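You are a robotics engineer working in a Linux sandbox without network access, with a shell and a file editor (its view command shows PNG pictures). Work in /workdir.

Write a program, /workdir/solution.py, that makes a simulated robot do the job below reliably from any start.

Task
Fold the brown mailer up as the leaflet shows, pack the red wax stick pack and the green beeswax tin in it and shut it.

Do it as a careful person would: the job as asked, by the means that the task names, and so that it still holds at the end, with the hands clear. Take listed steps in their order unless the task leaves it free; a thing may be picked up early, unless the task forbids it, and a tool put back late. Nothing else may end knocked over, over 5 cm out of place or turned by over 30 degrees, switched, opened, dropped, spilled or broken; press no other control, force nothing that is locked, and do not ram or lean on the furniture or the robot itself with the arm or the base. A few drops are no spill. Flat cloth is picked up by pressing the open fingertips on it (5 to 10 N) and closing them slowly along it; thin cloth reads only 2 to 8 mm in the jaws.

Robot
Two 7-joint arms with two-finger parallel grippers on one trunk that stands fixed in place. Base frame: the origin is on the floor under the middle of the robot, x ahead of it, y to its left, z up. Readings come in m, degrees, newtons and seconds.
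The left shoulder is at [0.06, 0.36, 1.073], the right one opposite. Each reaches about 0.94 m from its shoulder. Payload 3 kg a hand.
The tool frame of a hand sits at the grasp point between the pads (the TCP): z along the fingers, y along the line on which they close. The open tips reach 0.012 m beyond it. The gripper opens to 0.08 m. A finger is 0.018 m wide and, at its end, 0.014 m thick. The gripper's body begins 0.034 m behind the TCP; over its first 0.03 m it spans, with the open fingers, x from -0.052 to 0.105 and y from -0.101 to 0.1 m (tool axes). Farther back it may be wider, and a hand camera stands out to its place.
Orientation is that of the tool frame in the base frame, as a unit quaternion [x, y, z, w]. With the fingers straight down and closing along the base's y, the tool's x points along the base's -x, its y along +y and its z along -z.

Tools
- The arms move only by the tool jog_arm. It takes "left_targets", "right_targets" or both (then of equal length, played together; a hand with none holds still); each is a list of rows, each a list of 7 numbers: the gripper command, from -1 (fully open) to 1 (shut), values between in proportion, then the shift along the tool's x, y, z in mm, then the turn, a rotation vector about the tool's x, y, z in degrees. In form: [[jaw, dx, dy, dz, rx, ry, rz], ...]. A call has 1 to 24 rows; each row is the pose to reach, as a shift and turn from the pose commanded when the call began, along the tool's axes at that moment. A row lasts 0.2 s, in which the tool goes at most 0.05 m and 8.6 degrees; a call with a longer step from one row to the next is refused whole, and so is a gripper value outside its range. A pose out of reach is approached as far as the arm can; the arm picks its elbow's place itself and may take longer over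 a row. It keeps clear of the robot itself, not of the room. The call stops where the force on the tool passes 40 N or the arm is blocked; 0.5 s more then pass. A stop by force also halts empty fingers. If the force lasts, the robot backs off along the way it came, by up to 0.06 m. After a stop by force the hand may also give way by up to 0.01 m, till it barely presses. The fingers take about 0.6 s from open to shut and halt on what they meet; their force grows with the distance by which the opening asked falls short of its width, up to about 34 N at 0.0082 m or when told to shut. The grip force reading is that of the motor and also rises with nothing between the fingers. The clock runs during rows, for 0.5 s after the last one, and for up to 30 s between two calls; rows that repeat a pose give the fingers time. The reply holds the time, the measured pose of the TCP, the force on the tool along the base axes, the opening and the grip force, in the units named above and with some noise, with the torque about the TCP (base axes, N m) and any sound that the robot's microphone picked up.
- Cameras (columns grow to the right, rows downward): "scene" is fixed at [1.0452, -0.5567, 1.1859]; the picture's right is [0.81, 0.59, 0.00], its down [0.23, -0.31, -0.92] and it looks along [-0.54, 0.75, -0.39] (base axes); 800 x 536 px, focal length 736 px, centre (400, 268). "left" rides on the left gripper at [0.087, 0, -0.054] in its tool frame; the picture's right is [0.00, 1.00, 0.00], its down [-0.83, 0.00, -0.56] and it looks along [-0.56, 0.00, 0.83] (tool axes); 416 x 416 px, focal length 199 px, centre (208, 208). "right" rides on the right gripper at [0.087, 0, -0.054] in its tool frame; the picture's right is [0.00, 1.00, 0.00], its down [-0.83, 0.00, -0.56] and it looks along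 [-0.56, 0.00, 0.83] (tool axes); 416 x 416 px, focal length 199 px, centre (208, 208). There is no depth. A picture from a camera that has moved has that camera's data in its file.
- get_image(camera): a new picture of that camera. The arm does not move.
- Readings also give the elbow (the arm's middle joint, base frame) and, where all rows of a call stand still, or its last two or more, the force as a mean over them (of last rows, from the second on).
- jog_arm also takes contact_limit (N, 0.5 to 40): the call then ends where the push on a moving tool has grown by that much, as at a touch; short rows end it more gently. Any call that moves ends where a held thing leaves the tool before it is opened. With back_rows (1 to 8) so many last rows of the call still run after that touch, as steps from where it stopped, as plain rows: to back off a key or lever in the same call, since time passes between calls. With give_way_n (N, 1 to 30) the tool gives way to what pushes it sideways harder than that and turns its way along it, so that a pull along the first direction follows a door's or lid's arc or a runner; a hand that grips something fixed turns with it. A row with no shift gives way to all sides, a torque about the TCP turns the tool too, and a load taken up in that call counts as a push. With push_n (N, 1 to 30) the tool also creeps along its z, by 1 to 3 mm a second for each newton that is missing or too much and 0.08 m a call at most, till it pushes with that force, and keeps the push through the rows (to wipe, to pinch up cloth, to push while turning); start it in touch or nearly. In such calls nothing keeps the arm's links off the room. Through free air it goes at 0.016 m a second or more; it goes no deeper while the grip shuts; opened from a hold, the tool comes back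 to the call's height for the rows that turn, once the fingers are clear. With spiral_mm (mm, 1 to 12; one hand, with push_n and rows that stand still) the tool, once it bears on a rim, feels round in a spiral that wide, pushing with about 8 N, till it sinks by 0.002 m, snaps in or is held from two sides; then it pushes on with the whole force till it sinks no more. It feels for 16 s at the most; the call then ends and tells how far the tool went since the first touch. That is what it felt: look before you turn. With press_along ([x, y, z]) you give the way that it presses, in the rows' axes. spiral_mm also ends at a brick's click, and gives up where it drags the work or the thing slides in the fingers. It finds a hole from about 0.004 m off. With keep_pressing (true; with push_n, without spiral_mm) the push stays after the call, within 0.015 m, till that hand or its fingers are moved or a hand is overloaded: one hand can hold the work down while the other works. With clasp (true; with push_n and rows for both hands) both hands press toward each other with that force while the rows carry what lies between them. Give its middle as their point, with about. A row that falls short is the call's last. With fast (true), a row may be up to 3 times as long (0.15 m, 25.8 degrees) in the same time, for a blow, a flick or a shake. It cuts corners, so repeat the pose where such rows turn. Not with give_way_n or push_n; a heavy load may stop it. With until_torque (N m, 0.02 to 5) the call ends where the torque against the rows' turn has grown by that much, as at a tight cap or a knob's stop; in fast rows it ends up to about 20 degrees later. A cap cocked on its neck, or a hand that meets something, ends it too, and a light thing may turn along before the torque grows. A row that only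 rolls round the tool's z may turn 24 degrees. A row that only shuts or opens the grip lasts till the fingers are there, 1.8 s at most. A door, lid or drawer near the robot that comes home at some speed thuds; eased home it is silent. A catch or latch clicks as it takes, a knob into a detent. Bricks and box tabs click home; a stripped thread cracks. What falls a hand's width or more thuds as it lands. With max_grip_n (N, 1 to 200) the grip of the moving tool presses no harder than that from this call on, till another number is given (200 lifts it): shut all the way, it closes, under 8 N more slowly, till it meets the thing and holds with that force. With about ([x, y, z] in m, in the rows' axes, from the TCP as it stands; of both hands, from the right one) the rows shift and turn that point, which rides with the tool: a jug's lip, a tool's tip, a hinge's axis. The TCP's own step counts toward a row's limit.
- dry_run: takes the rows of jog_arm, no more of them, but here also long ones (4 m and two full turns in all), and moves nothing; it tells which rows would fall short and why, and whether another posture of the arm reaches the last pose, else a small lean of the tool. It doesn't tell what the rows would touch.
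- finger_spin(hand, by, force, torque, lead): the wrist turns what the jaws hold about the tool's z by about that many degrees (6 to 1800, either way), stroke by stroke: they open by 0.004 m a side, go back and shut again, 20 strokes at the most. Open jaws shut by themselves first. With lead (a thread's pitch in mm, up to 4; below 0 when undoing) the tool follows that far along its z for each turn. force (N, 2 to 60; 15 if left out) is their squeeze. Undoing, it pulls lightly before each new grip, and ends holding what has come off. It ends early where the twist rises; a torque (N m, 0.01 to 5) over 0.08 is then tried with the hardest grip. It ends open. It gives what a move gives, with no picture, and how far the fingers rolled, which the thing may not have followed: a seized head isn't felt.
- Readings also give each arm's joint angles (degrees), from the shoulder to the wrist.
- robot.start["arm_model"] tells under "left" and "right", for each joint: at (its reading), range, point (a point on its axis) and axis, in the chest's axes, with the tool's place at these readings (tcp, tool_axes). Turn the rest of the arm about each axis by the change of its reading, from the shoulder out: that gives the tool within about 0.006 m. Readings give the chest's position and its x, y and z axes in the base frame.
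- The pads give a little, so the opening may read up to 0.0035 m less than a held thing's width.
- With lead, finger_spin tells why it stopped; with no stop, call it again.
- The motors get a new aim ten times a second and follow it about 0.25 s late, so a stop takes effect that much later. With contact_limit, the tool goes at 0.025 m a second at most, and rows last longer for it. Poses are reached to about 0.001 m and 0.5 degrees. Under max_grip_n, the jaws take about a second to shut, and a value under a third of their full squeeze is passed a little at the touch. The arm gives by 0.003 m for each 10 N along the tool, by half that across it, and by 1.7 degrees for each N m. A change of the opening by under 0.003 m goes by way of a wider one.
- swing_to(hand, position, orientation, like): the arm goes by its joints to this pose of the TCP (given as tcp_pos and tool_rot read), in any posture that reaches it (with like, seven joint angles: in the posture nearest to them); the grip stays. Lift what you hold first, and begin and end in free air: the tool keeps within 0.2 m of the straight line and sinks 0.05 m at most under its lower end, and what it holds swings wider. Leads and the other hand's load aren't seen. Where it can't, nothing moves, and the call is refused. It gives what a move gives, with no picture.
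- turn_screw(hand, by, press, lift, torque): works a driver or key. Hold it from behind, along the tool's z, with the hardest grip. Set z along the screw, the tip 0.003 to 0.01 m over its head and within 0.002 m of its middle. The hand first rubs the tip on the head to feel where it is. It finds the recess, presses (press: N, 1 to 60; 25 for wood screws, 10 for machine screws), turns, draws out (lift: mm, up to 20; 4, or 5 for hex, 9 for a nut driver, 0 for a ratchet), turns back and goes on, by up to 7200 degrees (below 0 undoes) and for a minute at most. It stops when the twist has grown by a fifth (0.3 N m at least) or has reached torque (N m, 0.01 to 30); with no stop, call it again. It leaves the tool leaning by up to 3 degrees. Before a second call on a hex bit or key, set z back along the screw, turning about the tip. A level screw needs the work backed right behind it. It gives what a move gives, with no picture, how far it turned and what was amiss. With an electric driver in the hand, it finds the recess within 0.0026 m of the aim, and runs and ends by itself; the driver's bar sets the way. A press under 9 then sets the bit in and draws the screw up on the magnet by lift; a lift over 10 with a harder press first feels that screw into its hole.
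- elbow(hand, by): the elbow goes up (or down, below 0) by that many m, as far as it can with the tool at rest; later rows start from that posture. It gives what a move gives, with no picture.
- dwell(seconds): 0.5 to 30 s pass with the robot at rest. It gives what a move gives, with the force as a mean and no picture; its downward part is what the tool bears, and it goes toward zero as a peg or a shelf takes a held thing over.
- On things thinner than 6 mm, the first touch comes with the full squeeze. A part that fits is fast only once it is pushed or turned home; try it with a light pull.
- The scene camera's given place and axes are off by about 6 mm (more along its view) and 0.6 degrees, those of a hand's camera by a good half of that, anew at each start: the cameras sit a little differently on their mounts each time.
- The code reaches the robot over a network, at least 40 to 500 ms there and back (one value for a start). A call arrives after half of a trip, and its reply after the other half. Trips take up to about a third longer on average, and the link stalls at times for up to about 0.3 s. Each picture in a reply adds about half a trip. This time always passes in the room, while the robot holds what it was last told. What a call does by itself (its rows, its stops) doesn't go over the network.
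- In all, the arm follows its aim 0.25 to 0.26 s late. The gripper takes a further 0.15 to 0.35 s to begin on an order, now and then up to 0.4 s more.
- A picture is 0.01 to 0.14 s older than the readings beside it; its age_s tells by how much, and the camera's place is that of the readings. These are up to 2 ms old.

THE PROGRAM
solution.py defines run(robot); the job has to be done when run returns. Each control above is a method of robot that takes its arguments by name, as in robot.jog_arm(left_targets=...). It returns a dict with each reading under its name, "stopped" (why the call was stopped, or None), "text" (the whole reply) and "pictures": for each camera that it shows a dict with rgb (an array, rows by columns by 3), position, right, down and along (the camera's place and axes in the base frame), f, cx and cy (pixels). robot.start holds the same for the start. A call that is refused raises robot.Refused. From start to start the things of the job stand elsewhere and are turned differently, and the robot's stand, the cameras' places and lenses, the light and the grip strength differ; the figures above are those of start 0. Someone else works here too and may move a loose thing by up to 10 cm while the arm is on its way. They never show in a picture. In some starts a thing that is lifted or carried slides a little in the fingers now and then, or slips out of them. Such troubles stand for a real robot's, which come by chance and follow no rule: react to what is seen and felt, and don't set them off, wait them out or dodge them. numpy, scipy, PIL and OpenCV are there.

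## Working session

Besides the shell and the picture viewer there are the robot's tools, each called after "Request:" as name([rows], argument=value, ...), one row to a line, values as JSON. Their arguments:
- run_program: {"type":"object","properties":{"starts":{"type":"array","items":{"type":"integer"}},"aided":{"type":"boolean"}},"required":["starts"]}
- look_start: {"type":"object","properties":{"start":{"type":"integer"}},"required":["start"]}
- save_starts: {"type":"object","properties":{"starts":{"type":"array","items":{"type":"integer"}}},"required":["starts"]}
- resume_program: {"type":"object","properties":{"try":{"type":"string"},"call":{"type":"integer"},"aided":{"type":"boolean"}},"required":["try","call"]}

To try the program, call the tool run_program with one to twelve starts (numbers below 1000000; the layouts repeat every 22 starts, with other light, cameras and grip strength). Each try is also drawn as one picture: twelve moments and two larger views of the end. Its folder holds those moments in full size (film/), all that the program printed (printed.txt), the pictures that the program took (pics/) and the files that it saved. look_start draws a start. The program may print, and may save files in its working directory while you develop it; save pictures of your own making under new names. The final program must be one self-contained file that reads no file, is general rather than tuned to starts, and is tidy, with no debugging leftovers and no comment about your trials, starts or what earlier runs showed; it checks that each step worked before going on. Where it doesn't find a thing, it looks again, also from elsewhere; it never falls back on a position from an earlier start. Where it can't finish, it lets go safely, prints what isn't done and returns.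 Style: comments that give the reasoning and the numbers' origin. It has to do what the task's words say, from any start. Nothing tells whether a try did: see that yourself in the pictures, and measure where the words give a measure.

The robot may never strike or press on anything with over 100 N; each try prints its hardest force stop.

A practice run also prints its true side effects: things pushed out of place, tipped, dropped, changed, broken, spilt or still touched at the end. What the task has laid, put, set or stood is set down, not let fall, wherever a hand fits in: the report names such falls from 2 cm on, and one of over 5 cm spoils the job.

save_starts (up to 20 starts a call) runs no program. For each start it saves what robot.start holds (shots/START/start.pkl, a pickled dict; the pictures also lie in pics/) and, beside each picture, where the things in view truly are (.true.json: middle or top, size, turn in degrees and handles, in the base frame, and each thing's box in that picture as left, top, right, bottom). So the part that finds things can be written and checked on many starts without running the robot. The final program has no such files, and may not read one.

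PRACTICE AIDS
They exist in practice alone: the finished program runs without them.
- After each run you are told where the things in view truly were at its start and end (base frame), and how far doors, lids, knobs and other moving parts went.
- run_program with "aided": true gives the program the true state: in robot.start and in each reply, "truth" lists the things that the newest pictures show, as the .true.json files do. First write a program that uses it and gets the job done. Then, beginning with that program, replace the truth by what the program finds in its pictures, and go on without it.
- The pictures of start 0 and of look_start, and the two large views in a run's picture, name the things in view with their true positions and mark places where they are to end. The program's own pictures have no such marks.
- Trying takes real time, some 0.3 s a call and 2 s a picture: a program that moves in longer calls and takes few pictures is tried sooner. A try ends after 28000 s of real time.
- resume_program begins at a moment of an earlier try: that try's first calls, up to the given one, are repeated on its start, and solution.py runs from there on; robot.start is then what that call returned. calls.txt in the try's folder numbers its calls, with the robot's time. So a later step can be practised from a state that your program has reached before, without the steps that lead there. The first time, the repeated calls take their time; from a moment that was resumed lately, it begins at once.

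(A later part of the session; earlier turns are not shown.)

```bash
cd /workdir; cat src/e_steps.py
```

```text
from d_robot import *  #DEV


# ---------------------------------------------------------------------------------------------
# Hand poses at the mailer
# ---------------------------------------------------------------------------------------------

def facing(B, p, lean=0, cam=-1, edge=0):
    """A hand that closes along X, leans toward +Y and has its camera toward cam * Y.

    p is the middle between the tips or, with edge, their edge on the side edge * Y."""
    R = axes((0, -sd(lean), -cd(lean)), (0, cam, 0))
    return B @ T(A(p, float) - R[:, 0] * 9 * edge * cam, R)


def outward(B, m, x, y, z, lean=0):
    """A hand on side m that closes along X and leans outward, its camera to the front."""
    return B @ T((m * x, y, z), axes((-m * sd(lean), 0, -cd(lean)), (0, -1, 0)))


def from_side(B, m, x, y, z, lean=62):
    """A hand that comes in low from side m and closes along Y, its camera on top."""
    return B @ T((m * x, y, z), axes((-m * sd(lean), 0, -cd(lean)), (0, 0, 1)))


def on_flap(B, m, x, y, z):
    """A hand over the side flap m that leans away from the box, to leave room for the other."""
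    return facing(B @ T(R=rot_z(-90 * m)), (-m * y, x, z), 20, 1, 1)


def on_wall(hinge, out, r, a):
    """(y, z) on the outer face of a panel that lay toward out * Y, r from its crease, raised by a."""
    return hinge + out * (r * cd(a) + CARD / 2 * sd(a)), CARD / 2 + r * sd(a) - CARD / 2 * cd(a)


def before_front(B, x, r, a, lean):
    return facing(B, (x, *on_wall(-51.5, -1, r, a)), -lean, -1, 1)


def behind_back(B, r, a, lean, cam=1):
    return facing(B, (0, *on_wall(51.5, 1, r, a)), lean, cam, -1)


# ---------------------------------------------------------------------------------------------
# Holding down and lifting a flat panel
# ---------------------------------------------------------------------------------------------

def bear_on(g, h, touching, newtons=24):
    """Come down on the card slowly enough not to jolt, and press."""
    g.move({h: up(touching, -2)}, step=1.2, hold=2)
    g.press(h, newtons)


def hold_flap(g, B, h, m):
    g.move({h: on_flap(B, m, 168, 0, CARD + 7)}, opening=64)
    bear_on(g, h, on_flap(B, m, 168, 0, CARD), 25)


def brace(g, h, way):
    """Lean the holding hand 2.6 mm (6 N) against the push to come, so that the blank can't slide."""
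    g.nudge(h, 2.6 * way, step=1, hold=1)
    g.press(h, 23)


def let_go(g, h, z=100):
    g.move({h: [up(g.cmd[h], d) for d in (2, 5, 10, z)]})


def toggle(g, h, edge, way, arc, away, far=6):
    """Raise a flat panel by its end: no finger gets under it, but friction on the cut edge lifts it.

    edge: the tip against the panel's end on the table; way: along the panel toward its crease;
    arc(d): the rising path of a tip that is aimed d beyond the end. Gives that d."""
    def at(z, back):
        return T((0, 0, z) - back * way) @ edge

    for _ in range(3):
        g.move({h: at(7, far)}, step=20)
        g.move({h: at(3, far)}, step=1.5)
        g.move({h: at(3, 5)}, step=6)
        g.settle(h, at(.7, 3.5))
        g.press(h, 11, way, 2.3, 8, travel=16)
        d = (g.cmd[h] - edge)[:3, 3] @ way + 2 if g.real else 4.5
        g.st(f'squeeze {d:.1f}')  #DEV
        g.move({h: arc(d)[:3]}, step=2)
        g.move({h: arc(d)[3:]}, step=8, hold=1)
        g.st('toggled')  #DEV
        if not g.real or np.linalg.norm(g.force(h)) > 2:  # the crease pushes back on the finger
            return d
        g.move({h: away}, step=15)
    raise Amiss('a panel would not rise')


# ---------------------------------------------------------------------------------------------
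# Front and back wall. A crease rests at 0.58 of its largest bend, or up to 17 degrees below.
# P is the hand that folds and H the one that holds.
# ---------------------------------------------------------------------------------------------

def start_front(g, B, P):
    """Bend the front wall to 134, so that it rests at about 75."""
    H, x = other(P), 45 if P == 'right' else -45

    def hold(z, y=16):
        return facing(B, (0, y, z), 20, 1, 1)

    def edge(y, z):
        return facing(B, (0, y, z), 0, -1, 1)

    def push(r, a, lean=0, x=0):
        return before_front(B, x, r, a, lean)

    g.enter({P: edge(-140, 150), H: hold(150, 60)})
    g.move({H: [hold(40), hold(9)], P: [edge(-125, 40), edge(-118, 7)]}, opening={H: 60, P: 40})
    bear_on(g, H, hold(CARD), 20)
    brace(g, H, -B[:3, 1])
    r = 60 - toggle(g, P, edge(-111.5, 0), B[:3, 1], lambda d: [push(60 - d, a) for a in (2, 5, 10, 20, 30, 38)],
                    [push(75, 40), push(75, 10)])
    # Bent to 51 it stays open by 20, enough to come at its face from below.
    g.move({P: [push(r, 45), push(r + 1, 51), push(r + 3, 51), push(62, 49), push(70, 40, 5), push(70, 15, 20, x), push(64, 11, 20, x)]}, step=12)
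    g.st('let go')  #DEV
    g.move({P: [push(*p, x) for p in ((57, 13, 20), (54, 22, 20), (52, 35, 22), (50, 50, 26), (47, 65, 28))]}, step=6)
    g.move({P: [push(45, a, 28, x) for a in (80, 95, 110, 125, 134)]}, step=10, hold=6)
    g.st('134')  #DEV
    g.move({P: [push(45, a, 28, x) for a in (120, 105, 90, 75, 58)]}, step=12)
    g.move({P: [push(70, 52, 20, x), facing(B, (0, -120, 130), -10)], H: [hold(20), hold(130, 110)]})


def start_back(g, B, P):
    """Hold the back wall down and lift the base off it by the front crease.

    Lifting the far end instead would bend the lid's crease, which is the weaker."""
    H = other(P)

    def hold(z):
        return facing(B, (0, 106, z), 28, 1, 1)

    def lift(r, a, lean):
        return facing(B, (0, *on_wall(51.5, -1, r, a)), -lean, 1, 1)

    g.enter({P: facing(B, (0, -120, 150), 0, 1), H: hold(130)})
    g.move({H: [hold(40), hold(9)], P: [facing(B, (0, -100, z), 0, 1, 1) for z in (70, 10)]}, opening={H: 60, P: 40})
    bear_on(g, H, hold(CARD), 20)
    brace(g, H, -B[:3, 1])
    r = 104.5 - toggle(g, P, facing(B, (0, -53, 0), 0, 1, 1), B[:3, 1],
                       lambda d: [lift(104.5 - d, a, 0) for a in (1.5, 3, 6, 12, 20)] + [lift(104.5 - d, 30, 4)],
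                       [lift(150, 25, 0), lift(152, 4, 0)], far=46)
    g.move({P: [lift(r + d, a, lean) for d, a, lean in ((0, 40, 8), (0, 50, 12), (1, 60, 16), (1, 68, 18), (1, 78, 20))]}, step=10)
    g.dwell(4)
    g.st('78')  #DEV
    g.move({P: [lift(r + 3, 60, 20), lift(r + 5, 45, 20), lift(125, 38, 15)]}, step=12)
    g.move({H: [hold(15), facing(B, (0, 160, 90), 15, 1, 1), facing(B, (0, 170, 220), 0, 1, 1)],
            P: [lift(160, 38, 10), facing(B, (0, -120, 170), 0, 1), facing(B, (0, -120, 220), 0, 1)]}, step=25)


def on_raised_flap(B, m, a, z=0):
    """The holding hand on side flap m while the base is raised by a about the back crease."""
    y, height = on_wall(51.5, -1, 87, a)
    return on_flap(B, m, 185, y + 42, height + CARD + z)


def raise_back(g, B, P, m, cam):
    """Press the base flat again, which raises the lid's end, and push that over to 126."""
    H = other(P)

    def at_tuck(a, lean, out=0):
        # The finger's face, 22 mm above its tip, meets the end of the tuck flap, 214.5 from the crease.
        return facing(B, (0, 51.5 + 214.5 * cd(a) + out - 22 * sd(lean), 214.5 * sd(a) - 22 * cd(lean)), lean, cam, -1)

    g.enter({H: on_raised_flap(B, m, 50, 140), P: facing(B, (0, 200, 240), 0, cam)})
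    g.move({H: on_raised_flap(B, m, 50, 10), P: g.cmd[P]}, opening={H: 56, P: 0})
    g.move({H: [on_raised_flap(B, m, a) for a in (45, 35, 25, 15, 5)]}, step=8)
    bear_on(g, H, on_raised_flap(B, m, 0))
    g.st('side')  #DEV
    g.move({P: [up(at_tuck(33, 5, 24), 60), at_tuck(33, 10, 20)]}, step=30)
    g.move({P: [at_tuck(*p) for p in ((35, 24), (45, 25), (55, 25), (65, 20), (78, 15), (90, 12))]
            + [behind_back(B, 190, *p, cam) for p in ((102, 8), (115, 2), (133, -4))]}, step=18)
    g.dwell(3)
    g.st('126')  #DEV
    g.move({P: [behind_back(B, 195, *p, cam) for p in ((110, 6), (92, 16), (75, 25), (58, 30))] + [facing(B, (0, 205, 235), 0, cam)]}, step=30)
    let_go(g, H)


def crease_back(g, B, P, m):
    """Press the back wall over to about 149, so that it rests at 87."""
    H = other(P)
    g.enter({P: facing(B, (0, 205, 235), 0, 1), H: on_raised_flap(B, m, 0, 100)})
    g.move({H: on_raised_flap(B, m, 0, 7), P: g.cmd[P]}, opening={H: 56, P: 0})
    bear_on(g, H, on_raised_flap(B, m, 0))
    g.move({P: [facing(B, (0, y, z), lean, 1) for y, z, lean in ((207, 125, 0), (170, 82, 24), (125, 47, 45))]}, step=25)
    g.move({P: [behind_back(B, 50, *p) for p in ((80, 45), (95, 36), (110, 25), (128, 18))]}, step=10)
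    g.move({P: behind_back(B, 50, 141, 12)}, step=3, hold=1)
    g.press(P, 16, B[:3, :3] @ (0, -sd(146), cd(146)), 2, 4, 1.5, travel=20)
    g.dwell(5)
    g.st('152')  #DEV
    g.move({P: [behind_back(B, 50, *p) for p in ((140, 14), (130, 18), (110, 28), (90, 40), (75, 45))]}, step=8, hold=2)
    g.move({P: [facing(B, (0, y, z), lean, 1) for y, z, lean in ((120, 80, 35), (150, 160, 15), (150, 270, 0))]})
    let_go(g, H)


def crease_front(g, B, P, m):
    """Press the front wall over to about 149, so that it rests at 87."""
    def push(r, a, lean=28):
        return before_front(B, m * 20, r, a, lean)

    g.enter({P: facing(B, (m * 20, -140, 130), 0, -1, 1), other(P): on_flap(B, -m, 168, 0, 130)})
    hold_flap(g, B, other(P), -m)
    g.move({P: [push(85, 30, 20), push(52, 35, 24)] + [push(45, a) for a in (50, 65, 80, 95, 110, 128)]}, step=12, opening=40)
    g.move({P: push(45, 141)}, step=3, hold=1)
    g.press(P, 17, B[:3, :3] @ (0, sd(146), cd(146)), 2, 4, 1.5, travel=20)
    g.dwell(5)
    g.st('152')  #DEV
    g.move({P: [push(45, a) for a in (140, 130, 115, 100, 85, 66)]}, step=8)
    g.move({P: facing(B, (m * 60, -120, 110), -10)})
    let_go(g, other(P))


# ---------------------------------------------------------------------------------------------
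# Ears and side walls
# ---------------------------------------------------------------------------------------------

def one_finger(B, m, end, p, lean, yaw):
    """The open hand on side m, turned by yaw from closing along X; p is the tip that works at this end."""
    R = rot_z(m * yaw) @ axes((0, sd(lean), -cd(lean)), (0, -1, 0))
    return B @ T((A(p, float) + 47 * end * A([cd(yaw), sd(yaw), 0])) * (m, 1, 1), R)


def on_ear(B, m, end, a):
    """A fingertip on the outer face of the front (end = -1) or back ear, folded by a.

    It stays low: a higher push would tip the wall and dig the ear's corner into the flap. It rises
    a little before 96, where that corner crosses the slot in the base."""
    if end > 0:
        r, z, lean, yaw = np.interp(a, (55, 100, 140), (46, 41, 38)), 18, 28, np.clip(85 - 1.1 * a, 0, 85)
    else:
        r, z, lean, yaw = np.interp(a, (55, 100, 140), (44, 38, 36)), 19, np.interp(a, (100, 160), (28, 5)), 90
    n, z = A([sd(a), end * cd(a)]), z + np.interp(a, (65, 100), (-1, 2))
    depth = CARD / 2 + 7 * abs(n @ (cd(yaw), sd(yaw))) + 9 * cd(lean) * abs(n @ (-sd(yaw), cd(yaw)))
    return one_finger(B, m, end, (*((85, end * 51.5) + r * A([cd(a), -end * sd(a)]) + n * depth), z), lean, yaw)


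def fold_ear(g, B, P, m, end):
    """Sweep an ear in to 165."""
    way_in = (180, 90, 125, 18), (165, 100, 70, 24), (145, 108, 30, 28), (125, 106, 19, 28)
    way_in = [one_finger(B, m, end, (x, end * y, z), lean, 88) for x, y, z, lean in way_in]
    g.enter({P: way_in[0], other(P): on_flap(B, -m, 168, 0, 130)})
    hold_flap(g, B, other(P), -m)
    g.move({P: way_in[1:]}, opening=80, step=30)
    g.move({P: [on_ear(B, m, end, a) for a in range(-10, 81, 15)]}, step=10)
    g.st('80')  #DEV
    g.move({P: [on_ear(B, m, end, a) for a in (*range(95, 160, 15), 165)]}, step=6, contact_limit=8)
    g.dwell(2)
    g.st('165')  #DEV
    g.move({P: [on_ear(B, m, end, a) for a in (150, 135, 120, 105, 90)]}, step=8)
    g.move({P: [one_finger(B, m, end, p, lean, 45 - 45 * end) for p, lean in (((125, end * 12, 30), 28), ((175, -20, 95), 15))]}, step=25)
    let_go(g, other(P))


def square_walls(g, B, P, m):
    """Push both walls up to 87. The side walls latch only between them if they don't lean inward."""
    def at_lid(y, z):
        return facing(B, (m * 25, y, z), -8, -1, -1)

    g.enter({P: facing(B, (m * 60, -95, 110), -15), other(P): on_flap(B, -m, 168, 0, 130)})
    hold_flap(g, B, other(P), -m)
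    g.move({P: before_front(B, m * 35, 50, 62, 15)}, opening=40)
    g.move({P: [before_front(B, m * 35, r, a, 15) for r, a in ((48, 80), (46, 87))]}, step=3, hold=2)
    g.st('front up')  #DEV
    g.move({P: before_front(B, m * 35, 46, 78, 15)}, step=3)
    g.move({P: [facing(B, (m * 35, -80, 90), -15), facing(B, (m * 25, -20, 240), -8), at_lid(135, 240), at_lid(135, 185)]})
    g.move({P: [at_lid(85, 195), at_lid(56, 195)]}, step=8, hold=2)
    g.st('back up')  #DEV
    g.move({P: at_lid(80, 195)}, step=6)
    g.move({P: at_lid(85, 245)})
    let_go(g, other(P))


ROLLING = 44  # opening of the hand that rolls a side wall over


def astride(B, m, z, lean):
    """The outer finger's inner corner on the upright outer wall, at height z."""
    return outward(B, m, 91 - ROLLING / 2 * cd(lean), -22, z + ROLLING / 2 * sd(lean), lean)


def lift_by_inner_wall(g, B, h, m):
    """If the inner wall has stood up and left the outer one flat, pinch it and draw that up to 75."""
    x = m * apply(inv(g.box.pose) @ g.box.slabs()['inner', m][0], (0, 42, 0))[0]
    g.move({h: [outward(B, m, x, -22, z) for z in (110, 70)]}, opening=ROLLING)
    g.move({h: outward(B, m, x, -22, 36)}, step=8)
    g.move({h: outward(B, m, 156, -22, 36)}, step=4)
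    g.move({h: g.cmd[h]}, opening=0, max_grip_n=15)
    g.st('pinched')  #DEV
    g.move({h: [outward(B, m, 88.3 + 67.8 * cd(a), -22, 36 + 67.8 * sd(a)) for a in range(15, 76, 15)]}, step=6, hold=4)
    g.st('lifted')  #DEV
    g.move({h: g.cmd[h]}, opening=ROLLING, max_grip_n=200)
    g.move({h: outward(B, m, 125, -22, 135)}, step=10)
    g.st('freed')  #DEV


def roll_side(g, B, P, m, second):
    """Raise a side flap, roll its inner wall over the ears and press it into its slot.

    The other hand holds the far flap or, for the second side, the finished wall."""
    H, rise = other(P), 3 if second else 13  # the first side lifts the box a little as it rolls

    def tip(x, z, lean=0):
        # The inner finger's edge at (x, z).
        return outward(B, m, x + (ROLLING / 2 + 14) * cd(lean), -22, z - (ROLLING / 2 + 14) * sd(lean), lean)

    def arc(d, angles=(2, 5, 10, 20, 32, 45)):
        # The 6.7 mm strip turns about half as far as the inner wall.
        return [tip(149.4 + 6.7 * cd(a / 2) + (57.9 - d) * cd(a) + .8 * sd(a), 1.5 + 6.7 * sd(a / 2) + (57.9 - d) * sd(a) - .8 * cd(a))
                for a in angles]

    def on_top(z):
        return outward(B, -m, 85 + 47, -22, z)

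    g.enter({P: tip(220, 140), H: on_top(130) if second else on_flap(B, -m, 168, 0, 130)})
    if second:
        g.move({H: on_top(71)}, opening=80, step=20)
        bear_on(g, H, on_top(64.5), 25)
    else:
        hold_flap(g, B, H, -m)
    if g.real and g.box['outer', m] > 25:
        # The wall is half rolled already: come down outside it and push it up.
        g.move({P: [T(x * m * B[:3, 0]) @ astride(B, m, z, 30) for x, z in ((85, 95), (70, 50), (45, 44), (0, 42))]}, opening=ROLLING, step=8)
    else:
        raised = g.box['top', m] + g.box['inner', m] if g.real else 0
        if raised > 62:
            lift_by_inner_wall(g, B, P, m)
            g.move({P: [tip(205, 135), tip(195, 50, 22)]}, step=20)
        else:
            g.move({P: tip(223, 30)}, opening=ROLLING)
            g.nudge(H, 2.6 * m * B[:3, 0], step=1)
            if raised < 25:
                d = toggle(g, P, tip(214, 0), -m * B[:3, 0], arc, [tip(215, 50), tip(225, 30)])
                g.move({P: arc(d, (58, 70))}, step=8, hold=1)
                g.move({P: [tip(182, 62), tip(205, 55), tip(222, 30)]}, step=15)
            # Now the end stands off the table: get under it, and wipe up and over with the finger's side.
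            # The more the finger leans, the more of its push goes to the outer wall's crease.
            g.move({P: [tip(219, 4), tip(213, 4), tip(207, 14, 8), tip(195, 27, 18), tip(178, 39, 27)]}, step=8)
            g.st('1/4')  #DEV
        g.move({P: [tip(x, z + k * rise, 30) for x, z, k in ((163, 46, .4), (151, 56, .6), (136, 73, .8))]}, step=10)
        g.st('1/2')  #DEV
        g.move({P: [tip(116, 85 + rise, 30), tip(90, 87 + .8 * rise, 30)]}, step=10)
        g.st('3/4')  #DEV
        g.move({P: [tip(62, 80 + .3 * rise, 30), astride(B, m, 42, 30)]}, step=8)
    g.st('level')  #DEV
    g.move({H: [up(g.cmd[H], 6), T(-50 * m * B[:3, 0]) @ up(g.cmd[H], 50)]}, step=25)
    g.move({P: [astride(B, m, 37, 20), astride(B, m, 34, 8), astride(B, m, 33, 0)]}, step=4, turn=3)
    g.st('down')  #DEV
    if g.real:
        latch(g, B, P, m)
    g.move({P: astride(B, m, 100, 0)}, step=25)


def latch(g, B, h, m):
    """Pinch the double wall shut, which puts its tab over the slot, and press it home with the palm."""
    clicks = g.clicks
    for opening in (8.8, 8, 9.6, 7):  # the wall is 9.7 thick; the opening decides where the tab lands
        # The inner tip has to stay on the inner wall's face: on its end it would jam and tip the box.
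        g.move({h: g.cmd[h]}, opening=30, hold=4, max_grip_n=200)
        g.move({h: astride(B, m, 29, 0)}, opening=20, step=2, hold=4)
        g.move({h: astride(B, m, 25, 0)}, step=2)
        g.move({h: g.cmd[h]}, opening=opening, hold=5)
        g.st(f'pinch {g.width(h):.1f}')  #DEV
        if g.width(h) < 13:
            g.move({h: astride(B, m, 19, 0)}, step=2, hold=2)
            for newtons in (16, 21, 25, 28, 30, 30, 30, 30):
                # Give way to side forces, which would jam the tab.
                F = g.force(h)
                g.nudge(h, (*F[:2] / 2.6, -min(3, (newtons - F[2]) / 3)), step=1.5, hold=2)
                g.st(f'bear {g.width(h):.1f} c{g.clicks - clicks}')  #DEV
                if g.clicks > clicks and newtons > 25:
                    break
            g.move({h: astride(B, m, 22, 0)}, step=3, hold=1)
        g.move({h: g.cmd[h]}, opening=30, hold=2)
        if g.clicks > clicks:
            return
        g.move({h: astride(B, m, 31, 0)}, step=3)
    g.move({h: g.cmd[h]}, opening=80, hold=2)  # else the inner wall springs open and hooks the finger


# ---------------------------------------------------------------------------------------------
# Wings and lid
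# ---------------------------------------------------------------------------------------------

def fold_wing(g, B, P, m):
    """Push a wing round to the front of the upright lid and pinch it flat there; it rests at 100."""
    H = other(P)

    def at(x, y, z=108):
        return from_side(B, m, x, y, z)

    def push(a, r):
        return at(81.2 + r * cd(a) + 1.5 * sd(a), 85.5 - r * sd(a) + 1.5 * cd(a))

    def hold(z):
        return facing(B, (-m * 42, -51.5, z))

    g.enter({P: at(175, 90, 150), H: facing(B, (-m * 42, -60, 130))})
    g.move({H: hold(68)}, opening=60)
    bear_on(g, H, hold(61.5), 25)
    g.move({P: [at(150, 97, 120), at(116, 95)]}, opening=40, step=20)
    g.move({P: [push(a, 35) for a in (0, 15, 30, 45)]}, step=5)
    g.move({P: [push(60, 38), push(75, 41), push(90, 43), at(66, 43), at(48, 47)]}, step=7)
    g.move({P: at(48, 48)}, opening=8, hold=3, max_grip_n=200)
    g.dwell(4)
    g.st('pinched')  #DEV
    g.move({P: g.cmd[P]}, opening=40)
    g.move({P: [at(66, 44), at(95, 44), at(130, 30, 130)]}, step=12)
    let_go(g, H, 70)


def across(B, m, y, z, lean=0):
    """A hand that closes along Y and leans to the front, its camera toward side m."""
    return B @ T((m * 20, y, z), axes((0, sd(lean), -cd(lean)), (m, 0, 0)))


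def on_ridge(B, m, lid, tuck, lean):
    """Fingers 32 apart astride the crease between lid and tuck flap, one tip on each."""
    n = A([(cd(a), sd(a)) for a in (lid, lid + tuck)])
    ridge = 51.5 - 99.7 * sd(lid), 62.3 + 99.7 * cd(lid)
    return across(B, m, *(ridge + np.linalg.solve(n, CARD / 2 + 16 * (n @ (cd(lean), sd(lean))) * (-1, 1))), lean)


def shut_lid(g, B, P, m):
    """Tip the tuck flap forward by its edge, steer it in behind the front wall and press the lid down."""
    H = other(P)

    def hold(z):
        return from_side(B, -m, 86.5 - 9 * cd(68), -10, z + 9 * sd(68), 68)

    def on_rim(a, dz=0):
        # The front finger follows the flap's edge from where it was seen to its arc about the crease.
        seen = (inv(g.box.pose) @ g.box.slabs()['tuck'][0] @ (0, 54, 0, 1))[1] - 51.5 if g.real else 0
        return across(B, m, 90.5 - 54 * sd(a) + 1.5 * cd(a) + seen * max(0, 1 - a / 20), 162 + 54 * cd(a) + 1.5 * sd(a) + dz)

    g.enter({P: on_rim(0, 40), H: hold(110)})
    g.move({H: hold(71), P: on_rim(0, 7)}, opening={H: 46, P: 66}, step=20)
    bear_on(g, H, hold(64.5), 22)
    g.move({P: on_rim(0, -1)}, step=1.2, hold=1)
    g.st('on rim')  #DEV
    g.move({P: [on_rim(a, -1) for a in (10, 20, 30, 40)]}, step=3)
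    g.st('40')  #DEV
    g.move({P: [on_rim(a) for a in (50, 62, 75, 90)] + [across(B, m, 41, 152)]}, step=6, hold=1)
    g.move({P: g.cmd[P]}, opening=32)
    g.st('closed')  #DEV
    # Bent to 120, the flap's edge passes inside the front wall's top while the lid is at 60.
    for p in (8, 112, 0), (20, 112, 3), (35, 115, 10), (50, 119, 18), (60, 120, 22), (68, 114, 22):
        g.move({P: on_ridge(B, m, *p)}, step=6)
    g.st('68')  #DEV
    g.move({P: g.cmd[P]}, opening=44)
    g.move({P: across(B, m, -40, 90, 5)}, step=5)
    g.move({P: across(B, m, -40, 70)}, step=4)
    g.move({P: across(B, m, -40, 63)}, step=1.5, hold=1)
    g.press(P, 12, most=2)
    g.dwell(4)
    g.st('pressed')  #DEV
    # The flap has pushed the front wall out a little on its way in: ease that upright again.
    g.move({P: [across(B, m, -40, 75), across(B, m, -105, 75), across(B, m, -105, 48)]}, step=20)
    g.move({P: across(B, m, -88, 48)}, step=2, hold=2)
    g.st('tidied')  #DEV
    g.move({P: [across(B, m, -100, 48), across(B, m, -100, 130)]}, step=20)
    g.move({H: [up(g.cmd[H], 8), from_side(B, -m, 140, -10, 130, 68)]})


# ---------------------------------------------------------------------------------------------
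# Moving the mailer from B to B2
# ---------------------------------------------------------------------------------------------

def slide_blank(g, B, B2, P, turns, sense):
    """Take the flat blank along between two shut hands, set in opposite corners of ear and side flap."""
    def both(F, z, slack):
        poses = {}
        for h, m, turn in zip((P, other(P)), (-1, 1), turns):
            half = A([14, 9] if turn % 180 else [9, 14])  # of the two shut tips
            corner = (A([132, 53]) + half + slack) * (m, m * sense)
            poses[h] = F @ T((*corner, z), axes(DOWN, (cd(turn), sd(turn), 0)))
        return poses

    g.enter(both(B, 110, 9))
    g.move(both(B, 8, 9), opening=0, step=25)
    g.move(both(B, 3, 9), step=1.5)
    for h, pose in both(B, 1.3, 9).items():
        g.settle(h, pose)
    low = {h: (g.cmd[h] - pose)[2, 3] for h, pose in both(B, 1.3, 9).items()}
    for t in np.linspace(0, 1, int(max(gap(B, B2) / A([22, 8]))) + 2):
        g.move({h: up(pose, low[h]) for h, pose in both(lerp(B, B2, t), 1.3, .8).items()}, step=2.5, hold=1)
        g.st('slide')  #DEV
        for h in HANDS if g.real else ():  # keep the tips between the table and the card's top
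            low[h] += .7 * (TABLE + 1.3 - g.pose(h)[2, 3])
    g.move(both(B2, 3, 6), step=3)
    g.move(both(B2, 110, 9))


def pinch_and_drag(g, h, grasp, clear, B, B2):
    """grasp and clear are the hand's poses on a wall and off it, in the mailer's frame."""
    g.enter({h: up(B @ clear, 60)})
    g.move({h: [B @ clear, B @ grasp]}, opening=36, step=25)
    g.move({h: g.cmd[h]}, opening=0, max_grip_n=20)
    g.move({h: [up(lerp(B, B2, t) @ grasp, 1) for t in np.linspace(0, 1, 5)] + [B2 @ grasp]}, step=8, turn=3, hold=1)
    g.st('dragged')  #DEV
    g.move({h: g.cmd[h]}, opening=36, max_grip_n=200)
    g.move({h: [B2 @ clear, up(B2 @ clear, 60)]}, step=25)


def drag_by_front(g, B, B2, h, m, a):
    """Pinch the front wall, which stands at the angle a, beside its notch."""
    grasp, clear = (T((25, -51.5 - r * cd(a), 1.5 + r * sd(a)), axes((0, cd(a), -sd(a)), (m, 0, 0))) for r in (40, 80))
    pinch_and_drag(g, h, grasp, clear, B, B2)


def drag_by_side(g, B, B2, h, m):
    pinch_and_drag(g, h, *(outward(np.eye(4), m, 85, -15, z) for z in (38, 80)), B, B2)


# ---------------------------------------------------------------------------------------------
# The goods
# ---------------------------------------------------------------------------------------------

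GRIP_HEIGHT = 6  # of the fingertips over a good's underside


def over(M, turn, offset, z, lean=0):
    """A hand over the good that lies at M, turned about it and shifted toward its own camera.

    It reaches farther if it leans away from that camera."""
    return M @ T(R=rot_z(turn)) @ T((offset + 8 * sd(lean), 0, GRIP_HEIGHT + z + 2 * sd(lean)), axes((sd(lean), 0, -cd(lean)), (1, 0, 0)))


def in_hand(g):
    """The good that is held, placed relative to where it was gripped."""
    good = copy.copy(g.held)
    good.state, good.ground = {}, g.pose(g.grasp[0]) @ g.grasp[1]
    return good


def out_of_hand(g):
    """Note that the good has left the hand; it will be sought under it."""
    g.held.put_at(in_hand(g).pose)
    g.held = None


def grip(g, M, good, h, turn, offset, lean=0):
    g.enter({h: over(M, turn, offset, 110, lean)})
    g.move({h: over(M, turn, offset, 34, lean)}, opening=good.width + 22)
    g.look()
    g.move({h: over(M, turn, offset, 22, lean)})
    g.move({h: over(M, turn, offset, 0, lean)}, step=4, hold=1, contact_limit=8)
    g.move({h: g.cmd[h]}, opening=0, max_grip_n=20)
    if g.real:
        g.held, g.grasp = good, (h, inv(over(np.eye(4), turn, offset, 0, lean)))
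        check_grip(g, h)


def check_grip(g, h):
    g.real and g.st(f'grip {g.width(h):.1f}')  #DEV
    if g.real and abs(g.width(h) + 1 - g.held.width) > 4:  # the pads give about 1 mm
        out_of_hand(g)
        raise Amiss('the hand has no hold on it')


def release(g, h, opening):
    g.move({h: g.cmd[h]}, opening=opening, hold=2, max_grip_n=200)
    if g.real:
        out_of_hand(g)


def set_aside(g, M, M2, good, h, turn, lean, height):
    """Carry a good from M to M2, no higher over the table than the things in between ask for."""
    grip(g, M, good, h, turn, 0, lean)
    g.move({h: [over(F, turn, 0, z, lean) for F, z in ((M, height), (M2, height), (M2, 6))]}, step=20)
    g.move({h: over(M2, turn, 0, 0, lean)}, step=2, hold=1)
    check_grip(g, h)
    release(g, h, good.width + 20)
    g.move({h: over(M2, turn, 0, 110, lean)})


def pick_up(g, M, good, h, turn):
    # The pack is held 8 mm off its middle, so that the hand clears the lid with the pack right at the back.
    offset = 8 if good.colour == 'red' else 0
    grip(g, M, good, h, turn, offset)
    g.move({h: [over(M, turn, offset, z) for z in (9, 100)]}, step=25)
    check_grip(g, h)


def lay_in(g, B, good, h, m, shift):
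    """Lay the pack from front to back on side m, or the tin beside it.

    The palm keeps the tips 17 mm or more over the table, and the tin's finger has to end above the
    pack, so the goods are let go about 1 cm over the floor. shift makes up for where the good sits
    in the hand."""
    x, z, lean = (34, 17, -10) if good.colour == 'red' else (-21, 22.5, 0)

    def at(dz):
        return outward(B, m, x, -6 + shift[0], z + dz, lean)

    g.enter({h: at(110)})
    check_grip(g, h)
    g.move({h: at(70)}, step=25)
    try:
        g.move({h: at(0)}, step=6, hold=1, contact_limit=6)
    except Amiss:
        # Low in the box it has met the floor or the other good, and may stay there.
        if g.pose(h)[2, 3] > at(20)[2, 3] or g.width(h) < good.width - 5:
            raise
    g.st('down')  #DEV
    release(g, h, good.width + 7.5)
    g.move({h: [at(70), at(110)]}, step=20)
```

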